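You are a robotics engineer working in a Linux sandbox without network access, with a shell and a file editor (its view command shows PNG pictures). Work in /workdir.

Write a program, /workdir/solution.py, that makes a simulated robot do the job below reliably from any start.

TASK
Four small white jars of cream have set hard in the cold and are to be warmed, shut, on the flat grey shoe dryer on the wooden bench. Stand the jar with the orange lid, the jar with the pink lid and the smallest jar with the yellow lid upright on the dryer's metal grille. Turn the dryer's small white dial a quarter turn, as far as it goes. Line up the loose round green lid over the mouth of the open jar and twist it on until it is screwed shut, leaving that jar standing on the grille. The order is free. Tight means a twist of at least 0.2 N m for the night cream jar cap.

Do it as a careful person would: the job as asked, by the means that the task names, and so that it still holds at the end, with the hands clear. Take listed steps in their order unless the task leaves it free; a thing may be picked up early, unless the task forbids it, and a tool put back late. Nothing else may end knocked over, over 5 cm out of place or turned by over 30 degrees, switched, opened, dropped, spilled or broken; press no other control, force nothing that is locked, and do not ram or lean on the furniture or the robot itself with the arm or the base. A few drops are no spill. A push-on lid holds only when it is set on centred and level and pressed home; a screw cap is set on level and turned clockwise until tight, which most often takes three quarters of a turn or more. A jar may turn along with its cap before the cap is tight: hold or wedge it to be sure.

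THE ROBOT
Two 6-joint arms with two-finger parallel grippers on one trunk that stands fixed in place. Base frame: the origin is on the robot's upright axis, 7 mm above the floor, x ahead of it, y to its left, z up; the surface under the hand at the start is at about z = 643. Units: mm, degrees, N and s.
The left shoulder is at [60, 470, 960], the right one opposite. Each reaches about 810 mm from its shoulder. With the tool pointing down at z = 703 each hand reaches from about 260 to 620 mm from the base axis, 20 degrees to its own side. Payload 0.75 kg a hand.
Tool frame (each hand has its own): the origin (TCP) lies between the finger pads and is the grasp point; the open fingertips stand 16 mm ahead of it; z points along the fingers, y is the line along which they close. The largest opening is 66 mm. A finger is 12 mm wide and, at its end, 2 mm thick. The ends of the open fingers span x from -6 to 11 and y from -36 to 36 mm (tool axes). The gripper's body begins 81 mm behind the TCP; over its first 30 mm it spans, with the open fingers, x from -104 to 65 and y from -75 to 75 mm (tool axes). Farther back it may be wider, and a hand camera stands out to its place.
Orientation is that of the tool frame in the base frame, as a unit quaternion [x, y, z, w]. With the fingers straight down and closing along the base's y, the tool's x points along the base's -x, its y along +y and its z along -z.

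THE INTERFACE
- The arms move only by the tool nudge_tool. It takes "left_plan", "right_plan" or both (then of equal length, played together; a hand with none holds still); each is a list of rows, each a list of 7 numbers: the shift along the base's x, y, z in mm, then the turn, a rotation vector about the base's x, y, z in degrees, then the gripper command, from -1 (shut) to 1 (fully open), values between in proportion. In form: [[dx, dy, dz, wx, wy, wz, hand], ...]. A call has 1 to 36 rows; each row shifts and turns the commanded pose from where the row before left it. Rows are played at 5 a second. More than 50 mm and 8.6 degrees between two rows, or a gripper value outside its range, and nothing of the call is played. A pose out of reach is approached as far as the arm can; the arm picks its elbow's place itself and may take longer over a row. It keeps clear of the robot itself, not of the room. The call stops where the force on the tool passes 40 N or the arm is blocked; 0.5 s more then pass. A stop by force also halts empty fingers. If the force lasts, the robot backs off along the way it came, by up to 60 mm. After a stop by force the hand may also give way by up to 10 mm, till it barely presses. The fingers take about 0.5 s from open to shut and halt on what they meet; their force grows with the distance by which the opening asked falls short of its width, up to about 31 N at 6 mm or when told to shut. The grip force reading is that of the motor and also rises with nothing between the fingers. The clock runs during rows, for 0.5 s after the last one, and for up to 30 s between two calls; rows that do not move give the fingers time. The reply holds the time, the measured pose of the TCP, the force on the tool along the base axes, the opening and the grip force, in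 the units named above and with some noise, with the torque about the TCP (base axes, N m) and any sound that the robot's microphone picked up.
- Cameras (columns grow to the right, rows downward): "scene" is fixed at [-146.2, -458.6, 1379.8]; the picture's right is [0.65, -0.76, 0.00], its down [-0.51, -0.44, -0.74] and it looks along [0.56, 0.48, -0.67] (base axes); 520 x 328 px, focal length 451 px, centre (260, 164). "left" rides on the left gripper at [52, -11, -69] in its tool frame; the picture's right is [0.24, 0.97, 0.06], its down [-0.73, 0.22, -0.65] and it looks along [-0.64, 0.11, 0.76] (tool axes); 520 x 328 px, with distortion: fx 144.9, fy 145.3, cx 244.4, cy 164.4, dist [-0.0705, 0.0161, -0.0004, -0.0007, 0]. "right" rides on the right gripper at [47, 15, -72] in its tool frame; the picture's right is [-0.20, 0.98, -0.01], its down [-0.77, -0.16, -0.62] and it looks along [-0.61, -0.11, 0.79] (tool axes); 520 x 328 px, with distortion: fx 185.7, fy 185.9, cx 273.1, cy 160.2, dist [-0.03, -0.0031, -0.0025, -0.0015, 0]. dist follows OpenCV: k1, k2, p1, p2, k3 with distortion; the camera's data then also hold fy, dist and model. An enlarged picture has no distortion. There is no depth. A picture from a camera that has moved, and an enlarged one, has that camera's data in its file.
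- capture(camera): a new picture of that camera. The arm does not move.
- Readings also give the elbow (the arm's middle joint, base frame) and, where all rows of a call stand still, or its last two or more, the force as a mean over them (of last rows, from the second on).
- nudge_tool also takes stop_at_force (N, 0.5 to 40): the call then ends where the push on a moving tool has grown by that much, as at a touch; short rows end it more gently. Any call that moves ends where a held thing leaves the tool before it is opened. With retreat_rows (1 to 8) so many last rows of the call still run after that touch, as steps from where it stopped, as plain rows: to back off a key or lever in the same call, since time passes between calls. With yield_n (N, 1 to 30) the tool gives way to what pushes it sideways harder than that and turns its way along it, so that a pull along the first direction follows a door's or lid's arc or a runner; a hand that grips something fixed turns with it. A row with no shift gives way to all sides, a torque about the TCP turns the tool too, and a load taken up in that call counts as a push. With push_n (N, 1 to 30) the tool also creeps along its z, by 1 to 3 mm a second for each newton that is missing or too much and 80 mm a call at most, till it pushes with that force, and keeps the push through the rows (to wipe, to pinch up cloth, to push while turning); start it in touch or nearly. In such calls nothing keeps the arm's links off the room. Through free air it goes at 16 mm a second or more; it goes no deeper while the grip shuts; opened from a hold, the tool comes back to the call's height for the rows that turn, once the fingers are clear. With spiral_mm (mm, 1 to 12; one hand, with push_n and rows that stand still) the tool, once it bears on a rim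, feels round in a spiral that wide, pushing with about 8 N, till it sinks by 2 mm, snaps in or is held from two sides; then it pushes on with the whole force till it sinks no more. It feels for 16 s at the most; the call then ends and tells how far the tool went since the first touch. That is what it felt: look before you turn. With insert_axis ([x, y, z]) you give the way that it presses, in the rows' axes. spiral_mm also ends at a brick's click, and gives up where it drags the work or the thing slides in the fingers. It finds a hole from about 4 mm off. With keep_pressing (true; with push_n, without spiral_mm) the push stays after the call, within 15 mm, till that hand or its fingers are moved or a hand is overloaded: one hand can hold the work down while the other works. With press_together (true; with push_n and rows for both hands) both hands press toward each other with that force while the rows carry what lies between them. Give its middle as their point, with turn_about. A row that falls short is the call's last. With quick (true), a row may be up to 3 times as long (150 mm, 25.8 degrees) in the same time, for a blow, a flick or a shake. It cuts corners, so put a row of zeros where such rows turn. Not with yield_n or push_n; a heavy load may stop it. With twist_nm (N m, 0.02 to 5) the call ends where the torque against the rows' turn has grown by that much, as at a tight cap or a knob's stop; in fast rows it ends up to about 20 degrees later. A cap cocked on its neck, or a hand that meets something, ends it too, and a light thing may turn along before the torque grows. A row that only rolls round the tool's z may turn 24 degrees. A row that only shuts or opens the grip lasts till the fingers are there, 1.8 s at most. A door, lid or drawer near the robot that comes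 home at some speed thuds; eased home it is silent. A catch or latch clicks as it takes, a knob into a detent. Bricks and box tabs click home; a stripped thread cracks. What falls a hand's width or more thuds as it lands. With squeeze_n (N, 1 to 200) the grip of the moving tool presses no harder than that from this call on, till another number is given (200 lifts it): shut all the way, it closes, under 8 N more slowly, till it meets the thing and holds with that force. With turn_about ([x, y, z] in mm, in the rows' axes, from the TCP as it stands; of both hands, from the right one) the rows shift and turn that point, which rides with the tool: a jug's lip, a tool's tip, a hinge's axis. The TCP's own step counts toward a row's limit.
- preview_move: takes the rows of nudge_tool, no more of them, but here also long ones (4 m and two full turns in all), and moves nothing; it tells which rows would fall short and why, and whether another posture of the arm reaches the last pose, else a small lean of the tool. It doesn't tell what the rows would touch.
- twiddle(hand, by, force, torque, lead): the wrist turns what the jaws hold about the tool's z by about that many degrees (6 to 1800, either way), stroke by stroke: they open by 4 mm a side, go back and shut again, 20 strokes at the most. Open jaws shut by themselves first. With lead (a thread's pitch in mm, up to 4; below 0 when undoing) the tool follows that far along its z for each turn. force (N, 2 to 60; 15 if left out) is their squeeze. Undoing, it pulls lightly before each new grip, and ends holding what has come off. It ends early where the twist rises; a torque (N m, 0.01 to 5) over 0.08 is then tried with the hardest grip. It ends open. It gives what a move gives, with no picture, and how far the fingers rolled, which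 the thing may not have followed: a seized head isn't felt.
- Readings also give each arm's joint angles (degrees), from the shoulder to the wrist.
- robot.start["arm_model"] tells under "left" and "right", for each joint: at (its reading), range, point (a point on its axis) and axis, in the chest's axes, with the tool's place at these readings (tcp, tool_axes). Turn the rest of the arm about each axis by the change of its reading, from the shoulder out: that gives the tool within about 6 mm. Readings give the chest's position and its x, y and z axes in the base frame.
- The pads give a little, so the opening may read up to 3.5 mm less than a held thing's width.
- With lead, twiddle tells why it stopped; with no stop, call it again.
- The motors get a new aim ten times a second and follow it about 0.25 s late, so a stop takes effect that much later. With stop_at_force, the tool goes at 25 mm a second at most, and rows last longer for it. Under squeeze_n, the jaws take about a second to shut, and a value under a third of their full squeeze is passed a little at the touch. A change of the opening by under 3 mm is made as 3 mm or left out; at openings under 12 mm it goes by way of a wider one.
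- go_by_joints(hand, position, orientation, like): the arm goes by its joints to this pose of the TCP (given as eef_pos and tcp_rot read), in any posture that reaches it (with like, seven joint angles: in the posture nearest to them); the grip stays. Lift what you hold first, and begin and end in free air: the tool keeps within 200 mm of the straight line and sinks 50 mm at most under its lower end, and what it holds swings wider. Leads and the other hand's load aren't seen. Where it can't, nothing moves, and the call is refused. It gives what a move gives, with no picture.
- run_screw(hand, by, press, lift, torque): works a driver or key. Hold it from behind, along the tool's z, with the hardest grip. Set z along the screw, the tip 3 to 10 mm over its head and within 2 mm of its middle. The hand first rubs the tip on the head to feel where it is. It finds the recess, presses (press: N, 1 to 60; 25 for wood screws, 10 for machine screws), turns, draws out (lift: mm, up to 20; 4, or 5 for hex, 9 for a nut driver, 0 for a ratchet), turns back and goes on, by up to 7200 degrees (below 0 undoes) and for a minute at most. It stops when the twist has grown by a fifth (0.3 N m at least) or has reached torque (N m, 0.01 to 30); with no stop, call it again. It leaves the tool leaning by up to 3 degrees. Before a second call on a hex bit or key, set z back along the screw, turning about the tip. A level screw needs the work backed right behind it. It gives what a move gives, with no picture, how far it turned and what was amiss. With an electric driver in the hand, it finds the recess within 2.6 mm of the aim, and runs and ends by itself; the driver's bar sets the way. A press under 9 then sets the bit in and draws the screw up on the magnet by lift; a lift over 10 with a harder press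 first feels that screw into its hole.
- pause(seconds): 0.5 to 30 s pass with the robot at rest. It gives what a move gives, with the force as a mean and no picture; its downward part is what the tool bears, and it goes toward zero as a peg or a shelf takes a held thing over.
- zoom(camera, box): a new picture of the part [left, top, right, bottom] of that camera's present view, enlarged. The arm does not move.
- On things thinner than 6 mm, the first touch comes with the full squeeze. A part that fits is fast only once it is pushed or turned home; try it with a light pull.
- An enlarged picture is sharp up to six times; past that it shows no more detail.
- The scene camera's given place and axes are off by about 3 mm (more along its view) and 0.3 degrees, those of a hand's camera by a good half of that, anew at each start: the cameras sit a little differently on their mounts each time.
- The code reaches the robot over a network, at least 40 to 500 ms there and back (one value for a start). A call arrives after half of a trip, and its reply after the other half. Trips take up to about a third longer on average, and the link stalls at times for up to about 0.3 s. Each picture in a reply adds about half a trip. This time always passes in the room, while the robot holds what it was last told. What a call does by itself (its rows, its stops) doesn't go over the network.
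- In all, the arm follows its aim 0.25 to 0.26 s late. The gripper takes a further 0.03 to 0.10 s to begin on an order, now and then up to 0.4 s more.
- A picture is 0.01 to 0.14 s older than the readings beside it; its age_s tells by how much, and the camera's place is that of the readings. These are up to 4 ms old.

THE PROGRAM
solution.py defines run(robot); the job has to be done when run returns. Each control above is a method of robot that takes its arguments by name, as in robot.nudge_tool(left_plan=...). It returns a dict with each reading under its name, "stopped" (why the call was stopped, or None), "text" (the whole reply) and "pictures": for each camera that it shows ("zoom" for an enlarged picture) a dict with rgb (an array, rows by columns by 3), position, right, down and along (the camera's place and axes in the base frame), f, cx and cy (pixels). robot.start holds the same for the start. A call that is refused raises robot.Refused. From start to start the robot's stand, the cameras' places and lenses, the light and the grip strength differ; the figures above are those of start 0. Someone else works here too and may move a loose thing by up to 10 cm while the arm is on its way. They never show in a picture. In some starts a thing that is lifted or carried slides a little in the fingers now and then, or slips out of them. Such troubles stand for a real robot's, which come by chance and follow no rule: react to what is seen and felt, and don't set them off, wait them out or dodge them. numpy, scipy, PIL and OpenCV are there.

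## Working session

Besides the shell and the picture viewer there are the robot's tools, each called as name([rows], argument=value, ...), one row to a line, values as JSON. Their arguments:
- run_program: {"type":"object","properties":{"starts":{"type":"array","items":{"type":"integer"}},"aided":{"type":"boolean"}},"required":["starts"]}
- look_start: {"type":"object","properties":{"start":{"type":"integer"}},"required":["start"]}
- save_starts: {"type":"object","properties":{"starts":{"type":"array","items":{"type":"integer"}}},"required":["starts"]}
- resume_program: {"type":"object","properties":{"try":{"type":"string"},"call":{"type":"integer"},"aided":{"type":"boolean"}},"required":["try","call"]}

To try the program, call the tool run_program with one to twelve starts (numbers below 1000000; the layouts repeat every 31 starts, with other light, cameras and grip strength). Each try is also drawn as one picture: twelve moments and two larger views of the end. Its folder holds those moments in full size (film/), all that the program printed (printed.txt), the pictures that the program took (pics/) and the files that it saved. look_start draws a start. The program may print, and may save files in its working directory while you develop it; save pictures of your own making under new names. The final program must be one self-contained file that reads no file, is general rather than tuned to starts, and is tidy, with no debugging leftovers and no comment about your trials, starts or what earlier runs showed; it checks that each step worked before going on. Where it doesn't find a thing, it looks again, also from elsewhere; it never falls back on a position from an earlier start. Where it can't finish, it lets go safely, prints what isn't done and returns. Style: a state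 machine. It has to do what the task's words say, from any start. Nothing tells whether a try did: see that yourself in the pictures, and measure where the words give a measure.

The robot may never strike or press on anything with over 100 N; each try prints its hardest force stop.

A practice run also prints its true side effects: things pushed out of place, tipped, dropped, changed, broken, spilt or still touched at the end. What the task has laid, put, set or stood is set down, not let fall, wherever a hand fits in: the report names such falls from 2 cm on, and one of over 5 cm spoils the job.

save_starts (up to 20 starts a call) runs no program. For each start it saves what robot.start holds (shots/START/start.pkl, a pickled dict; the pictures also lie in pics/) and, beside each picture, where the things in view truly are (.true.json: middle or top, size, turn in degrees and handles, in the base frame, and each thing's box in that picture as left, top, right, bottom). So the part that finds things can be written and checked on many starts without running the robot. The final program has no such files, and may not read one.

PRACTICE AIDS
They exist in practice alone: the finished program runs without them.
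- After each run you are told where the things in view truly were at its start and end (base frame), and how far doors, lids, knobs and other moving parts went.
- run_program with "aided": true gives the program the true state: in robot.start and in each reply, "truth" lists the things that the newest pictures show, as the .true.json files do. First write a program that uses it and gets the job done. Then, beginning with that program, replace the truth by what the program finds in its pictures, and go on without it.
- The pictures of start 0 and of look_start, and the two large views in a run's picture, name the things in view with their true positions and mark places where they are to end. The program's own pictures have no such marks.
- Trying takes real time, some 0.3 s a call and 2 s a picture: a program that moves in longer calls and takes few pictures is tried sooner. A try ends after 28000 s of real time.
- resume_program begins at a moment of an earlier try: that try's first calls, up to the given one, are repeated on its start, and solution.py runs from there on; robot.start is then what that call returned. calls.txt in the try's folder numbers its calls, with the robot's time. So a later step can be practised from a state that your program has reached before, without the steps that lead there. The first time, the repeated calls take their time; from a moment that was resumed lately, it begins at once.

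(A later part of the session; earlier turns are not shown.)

```bash
cd /workdir; cat src/b_arm.py; cat src/x_dev.py; cat tmp/mk.sh tmp/mv.py
```

```text
# ---------------------------------------------------------------------------------- arms

POSE_WEIGHTS = np.array([1.0, 1.0, 1.0, 4.0, 4.0, 4.0])


class Setback(Exception):
    """A step did not go as planned."""


def pose_miss(target, pose):
    """The shift and the turn from a pose to a target, weighted to be of like size."""
    return np.r_[target.p - pose.p, rotvec(target.R @ pose.R.T)] * POSE_WEIGHTS


class Chain:
    """Forward and inverse kinematics of one arm, in the base frame."""

    def __init__(self, model, chest):
        self.used = [i for i, axis in enumerate(model["axis"]) if np.linalg.norm(axis) > 0.5]
        self.at = np.array(model["at"], float)[self.used]
        self.limits = np.array(model["range"], float)[self.used]
        self.points = chest.apply(np.array(model["point"])[self.used])
        self.axes = np.array([unit(chest.R @ model["axis"][i]) for i in self.used])
        axes = Rotation.from_matrix(np.array(model["tool_axes"]).T).as_matrix()
        self.tool = chest @ Pose(model["tcp"], axes)
        self.shoulder = self.points[1]
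        self.wrist = self.tool.local(self.points[4])

    def adjusted(self, offsets, frame):
        """This chain with offsets added to its joints' readings, and moved as a whole."""
        chain = copy.copy(self)
        chain.at, chain.points, chain.axes = self.at - offsets, frame.apply(self.points), self.axes @ frame.R.T
        chain.tool, chain.shoulder = frame @ self.tool, chain.points[1]
        return chain

    def links(self, q):
        """A point on each joint's axis, the axes, and the tool's pose."""
        R, p = np.eye(3), np.zeros(3)
        points, axes = np.empty((6, 3)), np.empty((6, 3))
        for i, turn in enumerate(rot(self.axes * (q - self.at)[:, None])):
            points[i], axes[i] = R @ self.points[i] + p, R @ self.axes[i]
            R = R @ turn
            p = points[i] - R @ self.points[i]
        return points, axes, Pose(p, R) @ self.tool

    def sight_gaps(self, q, eye, points):
        """How near the arm's middle line comes to the line from the eye to each point."""
        joints, _, tool = self.links(q)
        corners = np.vstack([joints[[1, 2, 4]], tool.p]) - eye
        body = np.vstack([np.linspace(a, b, 8) for a, b in zip(corners, corners[1:])])
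        sights = (points - eye) / np.linalg.norm(points - eye, axis=1, keepdims=True)
        return np.sqrt(np.abs((body ** 2).sum(1) - (sights @ body.T) ** 2).min(1))

    def forward(self, q):
        """The tool's pose and the Jacobian (mm and degrees for each degree)."""
        points, axes, tool = self.links(q)
        return tool, np.vstack([np.radians(np.cross(axes, tool.p - points)).T, axes.T])

    def inverse(self, target, q):
        """Joint angles near q that give the target, or None where there are none."""
        for _ in range(40):
            tool, J = self.forward(q)
            miss = pose_miss(target, tool)
            if np.abs(miss).max() < 0.02:
                return q
            J = J * POSE_WEIGHTS[:, None]
            step = np.linalg.solve(J.T @ J + 0.01 * np.eye(6), J.T @ miss)
            q = q + step * min(1.0, 25.0 / np.abs(step).max())
        return None

    def margin(self, q):
        """How far the joints are from their limits, and the wrist from flipping."""
        return min(*(q - self.limits[:, 0]), *(self.limits[:, 1] - q), q[4] / 4 - 1.0, (80.0 - abs(q[3])) / 4)

    def posture(self, target):
        """The elbow-up joint angles for the target, if they are within their limits."""
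        q = self.at.copy()
        q[0] += self.axes[0, 2] * wrap(heading(target.p - self.shoulder) - heading(self.tool.p - self.shoulder))
        tool = self.forward(q)[0]
        roll = rotvec((rot(swing(tool.R[:, 2], target.R[:, 2])) @ tool.R).T @ target.R)[2]
        q[5] += roll * (self.axes[5] @ self.tool.R[:, 2])
        q = self.inverse(target, q)
        return wrap(q) if q is not None and self.margin(wrap(q)) > 0 else None


class Arm:
    """One arm: its readings, its true pose, and moves that allow for its soft joints.

    Its model gives poses as they are read and commanded, its chain as they truly are.
    """

    def __init__(self, robot, name, readings):
        self.robot, self.name, self.readings = robot, name, readings
        chest = Pose(readings["chest position"], np.array(readings["chest axes"]).T)
        self.model = self.chain = Chain(readings["arm_model"][name], chest)
        self.fixes = []
        read = self.read_pose()
        self.aim = read.moved(turn=swing(read.R[:, 2], -UP))
        self.lag, self.trim = np.zeros(6), np.zeros(6)
        self.opening = FULL_OPENING
        self.lens = View(readings["pictures"][name])
        self.mount = read.inv() @ self.lens.pose
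        self.cast = self.zoom_cast = None

    def read(self, key):
        return np.array(self.readings[f"{self.name}_{key}"], float)

    def read_pose(self):
        return Pose(self.read("eef_pos"), Rotation.from_quat(self.read("tcp_rot")).as_matrix())

    def joints(self):
        measured = self.read("joint angles")[self.model.used]
        fitted = self.model.inverse(self.read_pose(), measured)
        return measured if fitted is None else fitted

    def aimed_joints(self):
        """The joint angles that the motors strive for."""
        q = self.joints()
        aimed = self.model.inverse(self.aim, q)
        if aimed is None or np.abs(aimed - q).max() > 9.0:
            aimed = q + self.lag
            self.aim = self.model.forward(aimed)[0]
        return aimed

    def twist(self):
        """The torque with which the tool turns something clockwise."""
        return float(-self.read("moment") @ self.read_pose().R[:, 2])

    def pose(self):
        """Where the tool truly is, as far as the camera has told."""
        return self.chain.forward(self.joints())[0]

    def camera(self):
        return self.pose() @ self.mount

    def correct(self, pose):
        """Take in a true pose of the tool, and learn the joints' errors from all such poses."""
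        self.fixes = [(self.joints(), pose), *self.fixes[:19]]

        def chain(x):
            return self.model.adjusted(x[:6], Pose(np.zeros(3), np.eye(3)).moved(x[6:9], UP * x[9], pose.p))

        def residuals(x):
            trial = chain(x)
            misses = [pose_miss(seen, trial.forward(q)[0]) for q, seen in self.fixes]
            return np.r_[soften(np.ravel(misses), 1.5), x / np.r_[JOINT_ERROR, 5.0, 7.0, 6.0, 0.6]]

        learnt = chain(least_squares(residuals, np.zeros(10), max_nfev=8, method="dogbox", x_scale=20.0).x)
        self.chain = learnt.adjusted(0.0, pose @ learnt.forward(self.fixes[0][0])[0].inv())

    def azimuth(self, point):
        return heading(point - self.chain.shoulder)

    def stretch(self, pose):
        """How far the wrist is from the shoulder at a true pose."""
        return np.linalg.norm(pose.apply(self.chain.wrist) - self.chain.shoulder)

    def cramp(self, pose):
        """The cost of bringing the joints so near to their limits."""
        q = self.chain.posture(pose)
        return math.inf if q is None else max(6.0 - self.chain.margin(q), 0.0) ** 2

    def strain(self, pose):
        """The cost of reaching so far."""
        stretch = self.stretch(pose)
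        return 0.4 * max(stretch - 545.0, 0.0) if stretch < 595.0 else math.inf

    def play(self, rows, **options):
        """Play rows of shift and turn with the present opening. Returns why they stopped, or None."""
        grip = 2 * self.opening / FULL_OPENING - 1
        for i in range(0, len(rows), 36):
            plan = [[float(x) for x in row] + [grip] for row in rows[i:i + 36]]
            reply = self.robot.nudge_tool(**{f"{self.name}_plan": plan}, **options)
            self.readings.update(reply)
            if reply["stopped"]:
                self.aim, self.lag = self.read_pose(), np.zeros(6)
                return reply["stopped"]
            for row in plan:
                self.aim = self.aim.moved(row[:3], row[3:6])
        return None

    def set_opening(self, opening, **options):
        """Move the fingers; returns the opening that they come to."""
        self.opening = opening
        self.play([np.zeros(6)] * 6, **options)
        return float(self.read("width"))

    def aim_through(self, start, postures, step, **options):
        """Move the aim from one set of joint angles through the others."""
        rows, command = [], self.model.forward(start)[0]
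        for q in postures:
            pose = self.model.forward(q)[0]
            row = np.r_[pose.p - command.p, rotvec(pose.R @ command.R.T)]
            parts = int(max(np.linalg.norm(row[:3]) / step, np.linalg.norm(row[3:]) / 8.5)) + 1
            rows += [row / parts] * parts
            command = pose
        return self.play(rows, **options)

    def follow(self, postures, **options):
        """Pass through postures in free air, taking up the joints' play wherever they reverse."""
        anchor, aims = self.joints(), []
        start = self.aimed_joints()
        sag = start - anchor - self.lag
        for q in postures:
            moving = np.abs(q - anchor) > 0.08
            self.lag = np.where(moving, np.sign(q - anchor) * JOINT_PLAY, self.lag)
            anchor = np.where(moving, q, anchor)
            aims.append(q + sag + self.lag)
        return self.aim_through(start, aims, 49.0, **options)

    def line(self, poses):
        """The postures for a row of true poses, each near the one before."""
        postures = [self.joints()]
        for pose in poses:
            postures.append(self.chain.inverse(pose, postures[-1]))
            if postures[-1] is None:
                raise Setback("a pose is out of reach")
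        return postures[1:]

    def glide(self, target, step=25.0, turn_step=8.0):
        """Go along a straight line to a true pose."""
        start = self.pose()
        shift, turn = target.p - start.p, rotvec(target.R @ start.R.T)
        count = int(max(np.linalg.norm(shift) / step, np.linalg.norm(turn) / turn_step)) + 1
        shares = np.linspace(0.0, 1.0, count + 1)[1:]
        stopped = self.follow(self.line([start.moved(shift * share, turn * share) for share in shares]))
        if stopped:
            raise Setback(stopped)

    def arc(self, first, last, step=30.0):
        """Postures between two others, and the tool's true poses at them."""
        a, b = self.chain.forward(first)[0], self.chain.forward(last)[0]
        count = int(max(np.linalg.norm(a.p - b.p) / step, np.abs(last - first).max() / 7.0)) + 1
        postures = np.linspace(first, last, count + 1)
        return postures, [self.chain.forward(q)[0] for q in postures]

    def sweep(self, goal):
        """Go by the joints to a posture, in legs short enough for the sag not to add up."""
        postures, poses = self.arc(self.joints(), goal)
        legs = int(np.linalg.norm(poses[-1].p - poses[0].p) / 150.0) + 1
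        for leg in np.array_split(postures[1:], legs):
            stopped = self.follow(leg)
            if stopped:
                raise Setback(stopped)

    def settle(self, target, within=1.0, tries=9):
        """Take up what is left of the way to a true pose, asking a little less with each try."""
        for k in range(tries + 1):
            if k:
                self.glide(target, step=6.0)
            miss = pose_miss(target, self.pose()) / POSE_WEIGHTS
            if max(math.hypot(*miss[:2]), 0.7 * abs(miss[2]), math.hypot(*miss[3:])) < within + 4.0 * (k / tries) ** 2:
                return
        raise Setback("the hand does not get to its place")

    def lower(self, first, most):
        """Go straight down, by first and then in short steps, until something bears the hand."""
        start = self.pose()
        for depth in np.arange(first, most, 4.0):
            self.glide(start.moved(-UP * depth), step=3.0)
            if self.pose().p[2] > start.p[2] - depth + 3.0 or self.read("force")[2] > 13.0:
                break

    def bear(self, force, turn=0.0, hold=None):
        """Bring the push nearer to so many newtons straight down, and roll the hand clockwise by turn.

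        The joints that do not push are steered toward the posture hold.
        """
        q, start = self.joints(), self.aimed_joints()
        lack = (UP * force - self.read("force")) * [0.12, 0.12, 0.7]
        change = -JOINT_GIVE * (lack @ np.degrees(self.chain.forward(q)[1][:3])) / 1000
        if hold is not None:
            trim = 0.8 * self.trim + 0.35 * (hold - q) * (JOINT_GIVE == 0)
            change, self.trim = change + trim - self.trim, trim
        else:
            self.trim = np.zeros(6)
        change[5] = turn * (self.chain.axes[5] @ self.chain.tool.R[:, 2])
        self.lag = np.zeros(6)
        stopped = self.aim_through(start, np.linspace(start, start + change, 6)[1:], 5.0)
        if stopped:
            raise Setback(stopped)

    def capture(self):
        return View(self.robot.capture(camera=self.name)["pictures"][self.name])

    def zoom(self, points):
        return zoom_on(self.robot, self.name, self.lens.project(points, self.camera()), self.lens)


def zoom_on(robot, name, px, lens):
    """An enlarged view of the part of a camera's picture round these pixels; None if they are out of it."""
    px = px[np.isfinite(px).all(1)]
    if len(px) == 0:
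        return None
    size = [lens.width, lens.height]
    low, high = np.clip(px.min(0) - 4, 0, size).astype(int), np.clip(px.max(0) + 4, 0, size).astype(int)
    if (high - low).min() < 16:
        return None
    return View(robot.zoom(camera=name, box=[int(x) for x in (*low, *high)])["pictures"]["zoom"])


# ----------------------------------------------------------------------------- clearance


def box_points(low, high, step=14.0):
    """Points all over the faces of a box."""
    spans = [np.linspace(a, b, int((b - a) / step) + 2) for a, b in zip(low, high)]
    points = np.stack(np.meshgrid(*spans), -1).reshape(-1, 3)
    return points[((points == low) | (points == high)).any(1)]


def hand_points():
    """Points on the open hand, in the tool's frame."""
    z = np.arange(FINGERTIP[2], -75.0, -7.0)
    edges = [np.interp(-z, [-16, 30, 47, 75], values) for values in FINGER_EDGES]
    fingers = [np.column_stack([x, side * y, z]) for x in edges[:2] for y in edges[2:] for side in (-1, 1)]
    return np.vstack(fingers + [box_points(low, high, 20.0) for low, high in HAND_BOXES])


def can_points(top, axis, radius, height):
    """Points round the side of a round thing."""
    rim = radius * circle(axis, 12)
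    return np.vstack([top - axis * depth + rim for depth in np.linspace(0, height, 4)])


def box_gap(points, low, high):
    outside = np.maximum(low - points, points - np.array(high))
    return np.linalg.norm(outside.clip(0), axis=-1) + outside.max(-1).clip(None, 0)


def can_gap(points, top, radius):
    outside = np.stack([np.linalg.norm((points - top)[..., :2], axis=-1) - radius, points[..., 2] - top[2]], -1)
    return np.linalg.norm(outside.clip(0), axis=-1) + outside.max(-1).clip(None, 0)


def clearances(poses, shape, dryer, cans):
    """For each pose of the hand, the least gap between its shape and the room."""
    points = np.array([pose.apply(shape) for pose in poses], np.float32)
    local = dryer.local(points).astype(np.float32)
    gaps = [box_gap(points, *PLATFORM)] + [box_gap(local, *box) for box in FIXTURES]
    gaps += [can_gap(points, top, radius) for top, radius in cans]
    return np.min([gap.min(1) for gap in gaps], 0)


import pickle, time, os
np.set_printoptions(precision=1,suppress=True,linewidth=250)
LOG=open('log.txt','w'); DATA=[]; JOB=None
_print=print
def log(*a): _print(*a,file=LOG,flush=True)
def print(*a): _print(*a); log('>>',*a)
NAMES={PINK:'face cream jar cap',ORANGE:'chest rub jar cap',YELLOW:'lip balm jar cap',LID:'night cream jar cap',SHUT_JAR:'night cream jar cap',OPEN_JAR:'night cream jar'}
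NAMES.update({LYING[j]:NAMES[j] for j in LYING})
TRUTH={}; STATE=[State.SURVEY]
def upd(r):
    for t in r.get('truth') or []:
        o=TRUTH.get(t['name']); TRUTH[t['name']]=t
        if o and JOB and JOB.dryer and 'centre' in t and 'jar' in t['name'] and not (JOB.load and NAMES[JOB.load.thing][:8]==t['name'][:8]):
            d=np.linalg.norm(np.subtract(t['centre'],o['centre']))
            if d>12 and (t['name'].endswith('cap') or t['name'].startswith('night')): log('  MOVED',t['name'],JOB.dryer.local(o['centre']).round(),'to',JOB.dryer.local(t['centre']).round(),'tilt',t['tilt'],'call',JOB.robot.n)
def true_dryer():
    g=TRUTH['shoe dryer grille']; return Pose(g['top'],rot([0,0,g['yaw']]))
def true_top(thing):
    t=TRUTH.get(NAMES[thing])
    if t is None or 'shoe dryer grille' not in TRUTH: return None
    return JOB.dryer.apply(true_dryer().local(np.array(t['centre'])+UP*(27 if thing is OPEN_JAR else 0 if thing.length else 6.25)))
def err(thing,p):
    t=true_top(thing)
    return None if t is None or p is None else (p-t)@JOB.dryer.R
def short(thing): return thing.name.split()[-2]+('J' if thing is SHUT_JAR else 'L' if thing.length else '')
class Proxy:
    def __init__(s,r): s.r=r; s.start=r.start; s.Refused=r.Refused; s.n=0; s.t=0; upd(r.start)
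    def __getattr__(s,k):
        def f(**a):
            out=getattr(s.r,k)(**a); s.n+=1; s.t=out.get('t',s.t); upd(out)
            if out.get('stopped'): log('   STOP call',s.n,out['stopped'][:150])
            return out
        return f
def hook(cls,name,after):
    old=getattr(cls,name) if cls else globals()[name]
    def f(*a,**k):
        r=old(*a,**k); after(r,*a,**k); return r
    setattr(cls,name,f) if cls else globals().__setitem__(name,f)
def rel():
    j,c=TRUTH.get('night cream jar'),TRUTH.get('night cream jar cap')
    if not(j and c): return ''
    D=true_dryer(); return f"jar {D.local(j['centre']).round()[:2]} cap {D.local(c['centre']).round()} t{c['tilt']} rel {int((j['yaw']-c['yaw'])%360)}"
for st in State:
    if hasattr(Job,st.name.lower()) and st is not State.CHOOSE:
        def mk(st,old):
            def f(self):
                STATE[0]=st; snapshot(self,st); log('==',st.name,'call',self.robot.n,'t',self.robot.t,'cpu',round(time.process_time())); return old(self)
            return f
        setattr(Job,st.name.lower(),mk(st,getattr(Job,st.name.lower())))
hook(Job,'measure',lambda r,s,th,reach: log('  measure',short(th),*((s.dryer.local(s.places[th]),'err',err(th,s.places[th])) if r else ('FAILED true at',true_top(th) is not None and s.dryer.local(true_top(th))))) or r and POSES.append(('thing',s.arm.name,s.arm.joints(),s.arm.pose().local(s.places[th]),true_top(th),s.arm.read('force'))))
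hook(Job,'note_things',lambda r,s,*a: log('  noted',*[f'{short(t)}{s.dryer.local(p).round()[:2]}e{None if err(t,p) is None else int(np.linalg.norm(err(t,p)))}' for t,p in s.places.items()]))
hook(Job,'measure_lying',lambda r,s,th,ax=None: log('  lying',s.dryer.local(r[0]),'err',err(th,r[0]),'dir',round(heading(r[1])),'true',NAMES[th] in TRUTH and round(heading(np.subtract(TRUTH[NAMES[th]]['centre'],TRUTH[NAMES[th][:-4]]['centre'])))))
hook(None,'place_scores',lambda r,v,c,cast,th,tops: th.length and (log('   lying spot %.2f'%r.max(),err(th,tops[r.argmax()])),keep('lying',v,c,th.name,cast)))
hook(Job,'best_option',lambda r,s,o,skip=None,**k: log('  plan',r[0].name,s.dryer.local(r[1].p).round(),'lean',round(math.degrees(math.acos(-r[1].R[2,2].clip(-1,1)))),'q',r[0].chain.posture(r[1]).round(),'gap',clearances([r[1]],HAND,s.dryer,s.cans(skip))[0].round()))
hook(Job,'check_load',lambda r,s: log('  load',s.load.top,s.load.axis*57,'w',s.arm.read('width'),'err',err(s.load.thing,s.arm.pose().apply(s.load.top))))
hook(Arm,'bear',lambda r,s,f,turn=0,hold=None: VERBOSE and log('  bear',round(f),JOB.dryer.local(s.pose().apply(FINGERTIP)).round(),'F',s.read('force').round(),'tw %.2f'%s.twist(),'' if hold is None else (s.joints()-hold)[[0,3,4]],rel()))
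VERBOSE=False
hook(Job,'stroke',lambda r,s,*a: log('  stroke',' '.join('%.2f'%x for x in r),rel()))
hook(Job,'turn_lid',lambda r,s,*a: log('  turned',rel()))
hook(None,'fit_lid',lambda r,v,c,th,*a: keep('held' if a[3]>5 else 'lid',v,c,th.name,JOB.dryer.local(a[0][0]),a[1]@JOB.dryer.R,JOB.arm.cast,r and JOB.dryer.local(r[0])) or r is None and log('   fit_lid failed',short(th)))
hook(Arm,'glide',lambda r,s,t,**k: STATE[0] is State.SET_LID and k.get('step')==2 and log('  hook miss',s.pose().p-t.p,'F',s.read('force').round(),rel()))
hook(Arm,'set_opening',lambda r,s,o,**k: o==0 and log('  shut',r,'grip',s.read('grip_force')))
_correct=Arm.correct
def correct(s,pose):
    p=s.pose(); log('  correct',pose.p-p.p,rotvec(pose.R@p.R.T)); _correct(s,pose); POSES.append(('grille',s.name,s.joints(),pose.p,pose.R,s.read('force')))
Arm.correct=correct
def keep(tag,view,camera,*more):
    D=JOB.dryer.inv(); c=D@camera
    DATA.append(dict(tag=tag,pic=dict(rgb=view.rgb,position=c.p,right=c.R[:,0],down=c.R[:,1],along=c.R[:,2],f=view.f[0],fy=view.f[1],cx=view.centre[0],cy=view.centre[1],dist=view.dist),more=more,truth=dict(TRUTH)))
hook(None,'place_scores',lambda r,v,c,cast,th,tops: 27<len(tops)<2000 and not th.length and (COL.append((th.name,v.sample(chroma(v),tops[r.argmax()][None],c)[0]-cast,r.max())),r.max()<.45 and (log('   weak spot %.2f'%r.max()),keep('weak',v,c,th.name,cast,JOB.dryer.local(tops.mean(0))))))
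hook(None,'place_scores',lambda r,v,c,cast,th,tops: STATE[0] is State.INSPECT and log('  inspect',short(th),'%.2f'%r.max()))
hook(None,'fit_mouth',lambda r,v,c,t: keep('spot',v,c,JOB.arm.zoom_cast))
hook(None,'fit_mount',lambda r,v,m,w: r is None and (log('  fit_mount failed'),keep('mount',v,JOB.dryer@m,w)))
hook(Job,'note_things',lambda r,s,v,c,cast: keep('note',v,c,cast))
hook(None,'fit_dial',lambda r,v,c,t: keep('dial',v,c) or log('  dial',r and JOB.dryer.local(r[0])-DIAL_TOP,'true',TRUTH.get('shoe dryer dial',{}).get('now')))
hook(Job,'agreement',lambda r,s,v,c: (keep('calib',v,c,r,s.dryer.local(s.arm.read_pose().p)),log('  agree %.2f'%r,(c@s.arm.mount.inv()).p-s.arm.read_pose().p)) if r>-1.5 else 0)
RAW=[]; POSES=[]; COL=[]
hook(Arm,'play',lambda r,s,*a,**k: r or RAW.append((s.name,STATE[0].name,s.aim.p,s.aim.R,s.joints(),s.read('force'),s.read('moment'))))
SNAP={'raw':RAW,'poses':POSES,'col':COL}; RESUME=None
def snapshot(j,st):
    P=lambda p: p and (p.p,p.R)
    SNAP[j.robot.n,st.name]=pickle.dumps(dict(dryer=P(j.dryer),se=P(j.scene_error),arm=j.arm and j.arm.name,load=j.load and (j.load.thing.name,*j.load[1:]),places=[(s.thing.name+'L'*bool(s.thing.length),s.top,s.score) for s in j.places.sightings],upset=[t.name for t in j.upset],
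      plain={k:v for k,v in vars(j).items() if k not in('robot','arms','scene_lens','dryer','arm','load','places','tries','survey','scene_error','upset')},tries={k:v for k,v in j.tries.items() if isinstance(k,str)},
      arms=[dict(aim=P(a.aim),mount=P(a.mount),**{k:getattr(a,k) for k in('lag','trim','opening','zoom_cast','cast')},fixes=[(q,P(p)) for q,p in a.fixes],chain=(a.chain.at,a.chain.points,a.chain.axes,P(a.chain.tool))) for a in j.arms]))
def restore(robot):
    global JOB
    d,key=RESUME; S=pickle.load(open(f'/workdir/runs/{d}/snap.pkl','rb')); z=pickle.loads(S[key]); TRUTH.update({**S['truth0'],**TRUTH})
    robot.start={**S['start'],**{k:v for k,v in robot.start.items() if k!='pictures'}}; robot.n=key[0]; j=JOB=Job(robot); T={t.name+'L'*bool(t.length):t for t in NAMES}; j.upset={T[n] for n in z.get('upset',[])}
    vars(j).update(z['plain']); j.tries.update(z['tries']); j.dryer=Pose(*z['dryer']); j.scene_error=Pose(*z.get('se',(np.zeros(3),np.eye(3)))); j.arm={a.name:a for a in j.arms}.get(z['arm'])
    j.load=z['load'] and Load(T[z['load'][0]],*z['load'][1:]); j.places.revise(bool,[Sighting(T[n],p,c) for n,p,c in z['places']]); j.places.last=dict(j.places)
    for a,v in zip(j.arms,z['arms']): vars(a).update(v); a.aim=Pose(*v['aim']); a.mount=Pose(*v['mount']); a.fixes=[(q,Pose(*p)) for q,p in a.fixes]; c=a.chain=copy.copy(a.model); c.at,c.points,c.axes,t=v['chain']; c.tool=Pose(*t); c.shoulder=c.points[1]
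    j.survey=lambda: State[key[1]]
def run(robot):
    global JOB
    if RESUME: restore(Proxy(robot))
    else: JOB=Job(Proxy(robot))
    SNAP['start']=dict(JOB.robot.start); SNAP['truth0']=dict(TRUTH)
    try: JOB.run()
    finally:
        log('end call',JOB.robot.n,'t',JOB.robot.t,'cpu',round(time.process_time()),rel()); pickle.dump(DATA,open('data.pkl','wb')); pickle.dump(SNAP,open('snap.pkl','wb'))
#!/bin/bash
cd /workdir; cat src/a_vision.py src/b_arm.py src/c_job.py > solution.py
[ "$1" != final ] && cat src/x_dev.py $1 >> solution.py
python3 -m py_compile solution.py

RNG=None; SHIFTED=set()
def shift_belief(j,thing):
    global RNG
    RNG=RNG or np.random.default_rng(int(abs(j.dryer.p[0])*100))
    if thing in SHIFTED or thing not in j.places: return
    SHIFTED.add(thing); top=j.places[thing]; tops=j.standing_places(thing)[0]
    L=j.dryer.local(tops); d=apart(tops,top)
    ok=(d>40)&(d<100)&(abs(tops[:,2]-top[2])<15)&(L[:,1]>-135)&((L[:,0]>290)&(L[:,0]<350)|(L[:,0]<-190)&(L[:,0]>-215)|(abs(L[:,0])<95))
    for t,p in j.places.items():
        if t is not thing: ok&=apart(tops,p)>70
    if ok.any():
        new=tops[RNG.choice(np.flatnonzero(ok))]
        j.places.revise(lambda s:s.top is top,[s._replace(top=new) for s in j.places.sightings if s.top is top]); log('  SHIFT',short(thing),j.dryer.local(top).round(),j.dryer.local(new).round())
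_hover=Job.hover; _set=Job.set_lid
def hover(s,thing,*a,**k): shift_belief(s,thing); return _hover(s,thing,*a,**k)
def set_lid(s): shift_belief(s,OPEN_JAR); return _set(s)
Job.hover=hover; Job.set_lid=set_lid
```

```bash
cd /workdir; sed -n 1,470p src/c_job.py
```

```text
# --------------------------------------------------------------------------- whereabouts

Sighting = namedtuple("Sighting", "thing top score")
LEAST_SCORE = 0.25
MEASURED = 10.0


def apart(a, b):
    return np.linalg.norm((a - b)[..., :2], axis=-1)


def overlap(a, b):
    """Whether two things are the same, or one is a part of the other."""
    return any({a.name, b.name} <= {SHUT_JAR.name, part.name} for part in (LID, OPEN_JAR)) or a.name == b.name


def best_set(sightings):
    """The sightings that score most together, no two of them of one thing or at one place."""
    if not sightings:
        return []
    first, *rest = sightings
    others = [s for s in rest if not overlap(s.thing, first.thing) and apart(s.top, first.top) > 35.0]
    choices = [first, *best_set(others)], best_set(rest)
    return max(choices, key=lambda choice: sum(s.score - LEAST_SCORE for s in choice))


class Places(dict):
    """For each thing that stands about, where its top most likely is."""

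    def __init__(self):
        super().__init__()
        self.sightings, self.mistakes, self.last = [], [], {}

    def revise(self, outdated, new=()):
        self.sightings = [s for s in self.sightings if not outdated(s)] + list(new)
        self.clear()
        self.update({s.thing: s.top for s in best_set(self.sightings)})

    def accounts_for(self, thing):
        return any(overlap(thing, other) for other in self)

    def is_sure(self, thing):
        return any(overlap(thing, s.thing) and s.score == MEASURED for s in self.sightings)

    def remember(self, thing, top):
        """Note where a thing last was."""
        self.start_afresh(thing)
        self.last[thing] = top

    def surprise(self, thing, tops):
        """How unlikely each place is: far from where the thing last was, or searched in vain before."""
        changes = [np.interp(apart(tops, top), [110.0, 200.0], [0.0, 0.3]) + 0.35 * (other.name != thing.name)
                   for other, top in self.last.items() if overlap(other, thing)]
        searched = [apart(tops, s.top) < 25.0 for s in self.mistakes if s.thing is thing]
        return np.min(changes or [0.0], 0) + 0.25 * np.sum(searched, 0)

    def sight(self, thing, tops, scores):
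        """Take in a view's scores for the places of a thing, and keep its three best sightings."""
        scores = scores - self.surprise(thing, tops)
        found = [Sighting(thing, tops[i], scores[i]) for i in np.flatnonzero(scores > LEAST_SCORE)]
        kept = []
        for s in sorted(found + [s for s in self.sightings if s.thing is thing], key=lambda s: -s.score):
            if len(kept) < 3 and all(apart(s.top, better.top) > 35.0 for better in kept):
                kept.append(s)
        self.revise(lambda s: s.thing is thing, kept)

    def fix(self, thing, top):
        """Take in a place that was measured from close by."""
        self.remember(thing, top)
        self.revise(lambda s: overlap(s.thing, thing) or apart(s.top, top) <= 35.0, [Sighting(thing, top, MEASURED)])

    def take(self, thing):
        """Strike out the thing's sightings, and return its place."""
        top = self[thing]
        self.revise(lambda s: overlap(s.thing, thing))
        return top

    def question(self, thing):
        """Let a measured place count as a faint sighting only."""
        faint = [s._replace(score=2 * LEAST_SCORE) for s in self.sightings if s.thing is thing]
        self.revise(lambda s: s.thing is thing, faint)

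    def doubt(self, thing):
        """Strike out a place at which the thing was not found."""
        self.mistakes.append(Sighting(thing, self.take(thing), 0.0))

    def start_afresh(self, thing):
        """Forget all that speaks against any place of the thing."""
        self.mistakes = [s for s in self.mistakes if not overlap(s.thing, thing)]
        self.last = {other: place for other, place in self.last.items() if not overlap(other, thing)}


# ----------------------------------------------------------------------------------- job

Load = namedtuple("Load", "thing top axis origin")
Hold = namedtuple("Hold", "arm tilt anchor cost")
HAND = hand_points()
STRAIGHT = [(0, 0)]
LEANS = list(itertools.product((0, 8, 16, 20, 24, 28, 32, 36, 42, -10, -20, -30), (0, -10, 10, -20, 20)))
SIDE_LEAN_COSTS = {45: 0, 55: 10, 36: 25, **{lean: 70 + abs(lean) for lean in range(-30, 21, 10)}}
MOST_TRIES = 6
SCREW_STRETCH = 555.0  # from the shoulder to the wrist
LID_INSIDE = 26.0
LEVELLING = (22, -5, -6.5), (15, -6, -7), (8, -7, -7.5), (3, -7, -8), (0, -6, -8)  # the hooked lid's slant, out, up
ON_THREAD = 61.2  # height of the green lid's top where its thread begins
TIGHT = 0.2
EDGE_MARGIN = 6.0
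ROLL_TIP = FINGERTIP * UP  # between the fingertips, on the axis that the hand rolls round

SHUT_STEP = "screw the green lid on tight"
DIAL_STEP = "turn the dial as far as it goes"
JAR_STEPS = {f"stand {jar.name} on the grille": jar for jar in LYING}
STEPS = [SHUT_STEP, *JAR_STEPS, DIAL_STEP]


class State(Enum):
    SURVEY = auto()
    CHOOSE = auto()
    BRING_NEAR = auto()
    TAKE_LID = auto()
    SET_LID = auto()
    SCREW = auto()
    TIGHTEN = auto()
    LOOSEN = auto()
    TAKE_LID_OFF = auto()
    CHECK_JAR = auto()
    TAKE_JAR = auto()
    TAKE_LYING_JAR = auto()
    LAY_JAR = auto()
    STAND_JAR = auto()
    TURN_DIAL = auto()
    INSPECT = auto()
    RECOVER = auto()
    FINISH = auto()
    END = auto()


def stance(point, anchor, yaw, tilt=DOWN):
    """The pose of the hand that has its anchor (in the tool's frame) at the point."""
    R = rot([0, 0, yaw]) @ tilt
    return Pose(point - R @ anchor, R)


def side_grasp(middle, axis, lean, way, bank=0.0):
    """The pose that grips the lid of a lying jar, the hand leaning toward the lid's face. Way is 1 or -1."""
    tilt = rot([bank, 0, 0]) @ rot([0, lean, 0]) @ DOWN * [way, way, 1]
    return stance(middle, FINGERTIP - 11.0 * UP, heading(axis), tilt)


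def backed_off(pose, distance):
    return pose.moved(-distance * pose.R[:, 2])


def yaw_of(pose):
    return heading(pose.R[:, 1]) - 90.0


class Job:
    """The state machine. Each state is a method that returns the next state."""

    def __init__(self, robot):
        self.robot = robot
        readings = dict(robot.start)
        self.arms = [Arm(robot, name, readings) for name in ("left", "right")]
        self.scene_lens = View(readings["pictures"]["scene"])
        self.dryer = self.scene_error = self.scene_cast = None
        self.arm = None
        self.load = None
        self.places = Places()
        self.home = None
        self.twists = []
        self.step = None
        self.done, self.inspected, self.upset = set(), set(), set()
        self.tries = Counter()

    def run(self):
        state = State.SURVEY
        while state is not State.END:
            try:
                state = getattr(self, state.name.lower())()
            except (Setback, ValueError, self.robot.Refused) as trouble:
                print(f"{state.name}: {trouble}")
                self.tries[state] += 1
                state = self.after_setback(state)

    def after_setback(self, state):
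        if state is State.FINISH:
            return State.END
        if state is State.SURVEY or state in (State.RECOVER, State.LAY_JAR) and self.load is not None:
            return state if self.tries[state] < MOST_TRIES else State.FINISH
        return State.CHOOSE if state is State.RECOVER else State.RECOVER

    # ------------------------------------------------------------------------ planning

    def cans(self, skip=None):
        """The things that may stand about, as (top, radius)."""
        doubted = [(s.thing, s.top) for s in self.places.mistakes if not self.places.is_sure(s.thing)]
        things = [(DIAL, self.dryer.apply(DIAL_TOP)), *self.places.items(), *doubted]
        return [(top + UP * min(thing.radius, thing.length), max(thing.radius, thing.length))
                for thing, top in things if not (skip and thing.name == skip.name)]

    def shape(self):
        """Points on the working hand and on what it holds."""
        if self.load is None:
            return HAND
        thing, top, axis, _ = self.load
        return np.vstack([HAND, can_points(top, axis, thing.radius, thing.height)])

    def best_option(self, options, skip=None, lead=45.0):
        """Of the options (cost, arm, poses), the arm and first pose of the best one that is clear of the room.

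        Lead is the way over which each pose is approached.
        """
        least, best = math.inf, None
        options = [(cost + max(map(arm.strain, poses)), arm, poses) for cost, arm, poses in options]
        for cost, arm, poses in sorted(options, key=lambda option: option[0]):
            if cost >= least:
                break
            ends = [backed_off(pose, way) for pose in poses for way in (0.0, lead)]
            gap = clearances(ends, HAND, self.dryer, self.cans(skip)).min()
            cost += np.interp(gap, [0.0, 7.0, 18.0], [90.0, 28.0, 0.0], left=math.inf)
            if cost < least:
                cost += max(arm.cramp(end) for end in ends)
            if cost < least:
                least, best = cost, (arm, poses[0])
        if best is None:
            raise Setback("there is no clear way to bring a hand there")
        return best

    def plan(self, holds, spots, roll=0.0, **options):
        """The arm and pose that best bring a hold's anchor to a spot.

        Spots are (point, cost). Roll is the wanted yaw against the arm's heading.
        """
        choices = []
        for hold, (point, cost), turn in itertools.product(holds, spots, np.arange(-150.0, 151.0, 10.0)):
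            pose = stance(point, hold.anchor, hold.arm.azimuth(point) + turn, hold.tilt)
            choices.append((hold.cost + cost + 0.05 * abs(turn - roll), hold.arm, [pose]))
        return self.best_option(choices, **options)

    def plan_over(self, arms, spots, anchors, leans=LEANS, goals=(), **options):
        """Like plan, for an empty hand that leans as little as lets it reach one of the goals afterwards.

        The earlier anchors are preferred.
        """
        holds = []
        for arm, (lean, bank), (rank, anchor) in itertools.product(arms, leans, enumerate(anchors)):
            tilt = rot([bank, 0, 0]) @ rot([0, -lean, 0]) @ DOWN
            cost = 0.5 * abs(lean) + 2.5 * abs(bank) + 4.0 * (arm is not self.arm) + 25.0 * rank
            onward = min((0.5 * cost + arm.strain(stance(goal + UP * 100.0, anchor, arm.azimuth(goal), tilt))
                          for goal, cost in goals), default=0.0)
            holds.append(Hold(arm, tilt, anchor, cost + onward))
        return self.plan(holds, spots, **options)

    def free_spots(self, thing, near, pull):
        """Places on the grille with room for a thing; pull is the cost of each mm away from near."""
        cans = self.cans(thing)
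        if self.home is not None and not overlap(thing, SHUT_JAR):
            cans.append((self.home, SHUT_JAR.radius))
        spots = self.dryer.apply(lattice(np.arange(-100.0, 101.0, 20.0), SLAT_V[1:-2] + 10.0, [0.0]))
        room = np.min([apart(spots, top) - radius for top, radius in cans], 0)
        outlying = (apart(spots, self.dryer.p) - 70.0).clip(0)
        costs = pull * apart(spots, near) + 0.1 * outlying + 0.5 * (70.0 - room).clip(0)
        return list(zip(spots[room > 45.0], costs[room > 45.0]))

    def final_spots(self, jar, origin):
        """Where a jar may end up: the one with the green lid belongs where it was found."""
        return self.free_spots(jar, self.home, 2.0) if jar is SHUT_JAR else self.free_spots(jar, origin, 0.05)

    def can_stand(self):
        """Whether the hand leans little enough when its load is upright."""
        return self.load.axis[2] < -0.5

    def upright(self):
        """The hand's tilt at which its load is upright, and the load's foot in the tool's frame."""
        thing, top, axis, _ = self.load
        return rot(swing(DOWN @ axis, UP)) @ DOWN, top - axis * thing.height

    # -------------------------------------------------------------------------- moving

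    def travel(self, goal):
        """Bring the working hand to a pose, over everything in its way but no higher than needed."""
        arm, start, shape = self.arm, self.arm.pose(), self.shape()
        ways = []
        for height in np.arange(min(start.p[2], goal.p[2]), 1050.0, 10.0):
            high = [pose.moved(UP * max(height - pose.p[2], 0.0)) for pose in (start, goal)]
            first, last = arm.chain.inverse(high[0], arm.joints()), arm.chain.posture(high[1])
            if first is not None and last is not None:
                ways.append((clearances(arm.arc(first, last)[1], shape, self.dryer, self.cans()).min(), high, last))
                if ways[-1][0] > 20.0:
                    break
        gap, high, last = max(ways, key=lambda way: way[0], default=(0.0, None, None))
        if gap < 5.0:
            raise Setback("there is no clear way across")
        if high[0].p[2] > start.p[2]:
            arm.glide(high[0], step=15.0)
            arm.settle(high[0], 5.0)
        arm.sweep(last)
        arm.settle(high[1], 4.0)
        if high[1].p[2] > goal.p[2]:
            arm.glide(goal, step=15.0)
        arm.settle(goal, 2.0)

    def park(self, arm, nth=0):
        """Draw an arm back to where it hides least of the bench from the scene camera."""
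        bench = self.dryer.apply(lattice([-200, -100, 0, 100, 200, 300], [-120, 0, 100], [0]))
        inward = -np.sign(arm.chain.shoulder[1])
        options = []
        for azimuth in inward * np.array([-25.0, 0.0, 30.0, 60.0, 90.0]):
            pose = stance(arm.chain.shoulder + rot([0, 0, azimuth]) @ [230.0, 0.0, 30.0], np.zeros(3), azimuth)
            gaps = arm.chain.sight_gaps(arm.chain.posture(pose), self.scene_lens.pose.p, bench)
            if clearances([pose], HAND, self.dryer, [])[0] > 10.0:
                options.append(((130.0 - gaps).clip(0).sum() + abs(azimuth - arm.azimuth(arm.pose().p)), pose))
        if options:
            self.arm = arm
            self.travel(sorted(options, key=lambda option: option[0])[nth % len(options)][1])
        self.arm = None

    def use(self, arm):
        """Make this the working arm, with the other one out of its way."""
        if self.arm not in (None, arm):
            self.park(self.arm)
        self.arm = arm
        if arm.cast is None:
            self.calibrate()

    def grip(self, thing, arms, **options):
        """Close the fingers round an upright thing, well down its side if there is room."""
        depths, sinks = ((10.5,), (0.0,)) if thing is LID else ((19.0, 10.0), (min(thing.height - 26.0, 15.0), 0.0))
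        self.close_on(thing, self.hover(thing, arms, depths, sinks, **options))

    def close_on(self, thing, grasp):
        self.arm.glide(grasp, step=6.0)
        self.arm.settle(grasp, 1.5, tries=3)
        if not -6.5 < self.arm.set_opening(0.0, squeeze_n=200) - 2 * thing.radius < 2.0:
            raise Setback(f"the fingers have not got {thing.name}")

    def lift(self, thing, axis=UP):
        """Take up the gripped thing as the load."""
        hand, top = self.arm.pose(), self.places.take(thing)
        self.load = Load(thing, hand.local(top) * [1, 0, 1], axis @ hand.R, top - axis * thing.height)
        self.arm.glide(hand.moved(UP * 20.0), step=8.0)
        self.check_load()

    def stand(self, spots):
        """Set the load down, upright, on one of the spots, and see that it stands there."""
        arm, thing = self.arm, self.load.thing
        tilt, foot = self.upright()
        raised = [(point + UP * 10.0, cost) for point, cost in spots]
        pose = self.plan([Hold(arm, tilt, foot, 0.0)], raised, lead=25.0)[1]
        spot, yaw = pose.apply(foot) - UP * 10.0, heading((pose.R @ tilt.T)[:, 0])
        self.travel(pose.moved(UP * 15.0))
        self.register()
        height, stride = (8.0, 12.0) if self.check_load() else (22.0, 6.0)
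        tilt, foot = self.upright()
        arm.settle(stance(spot + UP * height, foot, yaw, tilt), 1.5)
        arm.lower(stride, height + 22.0)
        self.places.fix(thing, np.r_[arm.pose().apply(foot)[:2], spot[2] + thing.height])
        self.let_go()
        if not self.measure(thing, 14.0):
            raise Setback(f"{thing.name} is not seen where it was set down")
        self.upset.discard(thing)

    def let_go(self, distance=45.0):
        self.load = None
        self.arm.set_opening(FULL_OPENING)
        self.arm.glide(backed_off(self.arm.pose(), distance), step=12.0)

    # ------------------------------------------------------------------------- looking

    def scene_view(self):
        lens = self.scene_lens
        px = lens.project(self.dryer.apply(lattice([-260, 380], [-190, 170], [BENCH, 60])), lens.pose)
        return zoom_on(self.robot, "scene", px, lens) or View(self.robot.capture(camera="scene")["pictures"]["scene"])

    def read_scene(self):
        """Note where the scene camera shows the things. Returns its view, its pose and its colour cast."""
        view = self.scene_view()
        scene = view, self.scene_error @ view.pose, self.scene_cast
        self.note_things(*scene)
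        return scene

    def standing_places(self, thing):
        """Where the top of the thing can be, and how unlikely each place is."""
        places = lattice(*(np.arange(*span, 3.0) for span in BENCH_SPANS), [0.0])
        on_dryer = (np.abs(places[:, 0] - 35.0) < 185.0) & (np.abs(places[:, 1]) < 160.0)
        places[:, 2] = np.where(on_dryer, 0.0, BENCH) + thing.height
        possible = ~on_dryer | (places[:, 0] < 150.0 - 0.8 * thing.radius)
        doubt = 0.25 * (on_dryer == (thing in BENCH_JARS)) * (thing in THINGS and thing not in self.upset)
        return self.dryer.apply(places[possible]), doubt[possible]

    def note_things(self, view, camera, cast):
        """Note where a view seems to show the things that are neither held nor measured."""
        for thing in (*THINGS, *(LYING[jar] for jar in self.upset if jar in LYING)):
            if not self.places.is_sure(thing) and not (self.load and overlap(thing, self.load.thing)):
                tops, doubt = self.standing_places(thing)
                if thing is OPEN_JAR and cast is self.scene_cast:  # the arms are as grey as its foil
                    doubt += sum(arm.chain.sight_gaps(arm.joints(), camera.p, tops) < 70.0 for arm in self.arms) * 0.4
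                self.places.sight(thing, tops, place_scores(view, camera, cast, thing, tops) - doubt)

    def look_round(self):
        self.note_things(self.arm.capture(), self.arm.camera(), self.arm.cast)
        self.read_scene()

    def search(self, thing):
        """Look for a thing as long as it is missing: with the scene camera, then from over the bench."""
        if not self.places.accounts_for(thing):
            if self.arm is not None and self.load is None:
                self.park(self.arm)
            self.read_scene()
        lookouts = [(300, -70, BENCH), (-200, -70, BENCH), (0, -60, 0), (320, 60, BENCH), (-200, 70, BENCH), (0, 70, 0)]
        for lookout in self.dryer.apply(lookouts):
            if self.places.accounts_for(thing):
                break
            try:
                arm, pose = self.plan_over([self.arm] if self.load else self.arms, [(lookout, 0.0)],
                                           [(-40.0, 0.0, 190.0)], lead=0.0)
            except Setback:
                continue
            self.use(arm)
            self.travel(pose)
            self.look_round()

    def find(self, thing):
        """The rough place of a thing's top."""
        self.search(thing)
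        if thing not in self.places:
            self.places.start_afresh(thing)
            raise Setback(f"{thing.name} is not to be seen")
        return self.places[thing]

    def calibrate(self):
        """Learn how the working hand's camera sits and where the hand truly is, over the grille."""
        arm = self.arm
        spots = [(self.dryer.apply([u, v, 0.0]), 0.1 * math.hypot(u, v + 20)) for u in (-60, 0, 60) for v in (-70, -20)]
        for roll in (0.0, 50.0, -50.0, 100.0):
            self.travel(self.plan_over([arm], spots, [(-42.0, 0.0, 110.0)], roll=roll, lead=0.0)[1])
            close = arm.zoom(arm.pose().apply(lattice([-14, 20], [-48, 48], [-8, 22])))
            mount = close and fit_mount(close, arm.read_pose().inv() @ close.pose, float(arm.read("width")))
            if not mount:
                continue
            arm.mount, view, hand = mount, arm.capture(), self.dryer.inv() @ arm.pose()
            fit = search_grille(view, hand @ mount, hand.p, np.array([20.0] * 3 + [4.0] * 3), 8.0, 40.0)
            if fit and fit[1] > 80 and fit[2] > 4:
                arm.cast, arm.zoom_cast = colour_cast(view, fit[0]), colour_cast(close, fit[0])
                cameras = [self.dryer @ fit[0].moved([0.0, SLAT_PITCH * slats, 0.0]) for slats in range(-2, 3)]
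                arm.correct(max(cameras, key=lambda camera: self.agreement(view, camera)) @ mount.inv())
                return
        raise Setback("the hand's camera does not make out the fingers and the grille")

    def agreement(self, view, camera):
        """How well a pose of the hand's camera agrees with its readings and with the lids in its view."""
        scores = [place_scores(view, camera, self.arm.cast, thing, cube(top, 3.0)).max()
                  for thing, top in self.places.items() if thing is not OPEN_JAR and not thing.length]
        hand = camera @ self.arm.mount.inv()
        return sum(score for score in scores if score > 0.3) - (apart(hand.p, self.arm.read_pose().p) / 22.0) ** 2

    def register(self):
        """Bring the hand's true pose up to date, if it is over the grille."""
        arm, hand = self.arm, self.dryer.inv() @ self.arm.pose()
        fit = abs(hand.p[0]) < 230.0 and fit_grille(arm.capture(), hand @ arm.mount, hand.p, np.repeat([2.0, 0.5], 3))
        if fit and fit[1] > 50:
            seen = fit[0] @ arm.mount.inv()
            u, v, z = seen.p - hand.p
            false_ends = abs(u) > 4.0
            if max(abs(v), abs(z)) < 8.0:
                arm.correct(self.dryer @ seen.moved([-u * false_ends, 0.0, 0.0]))
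```

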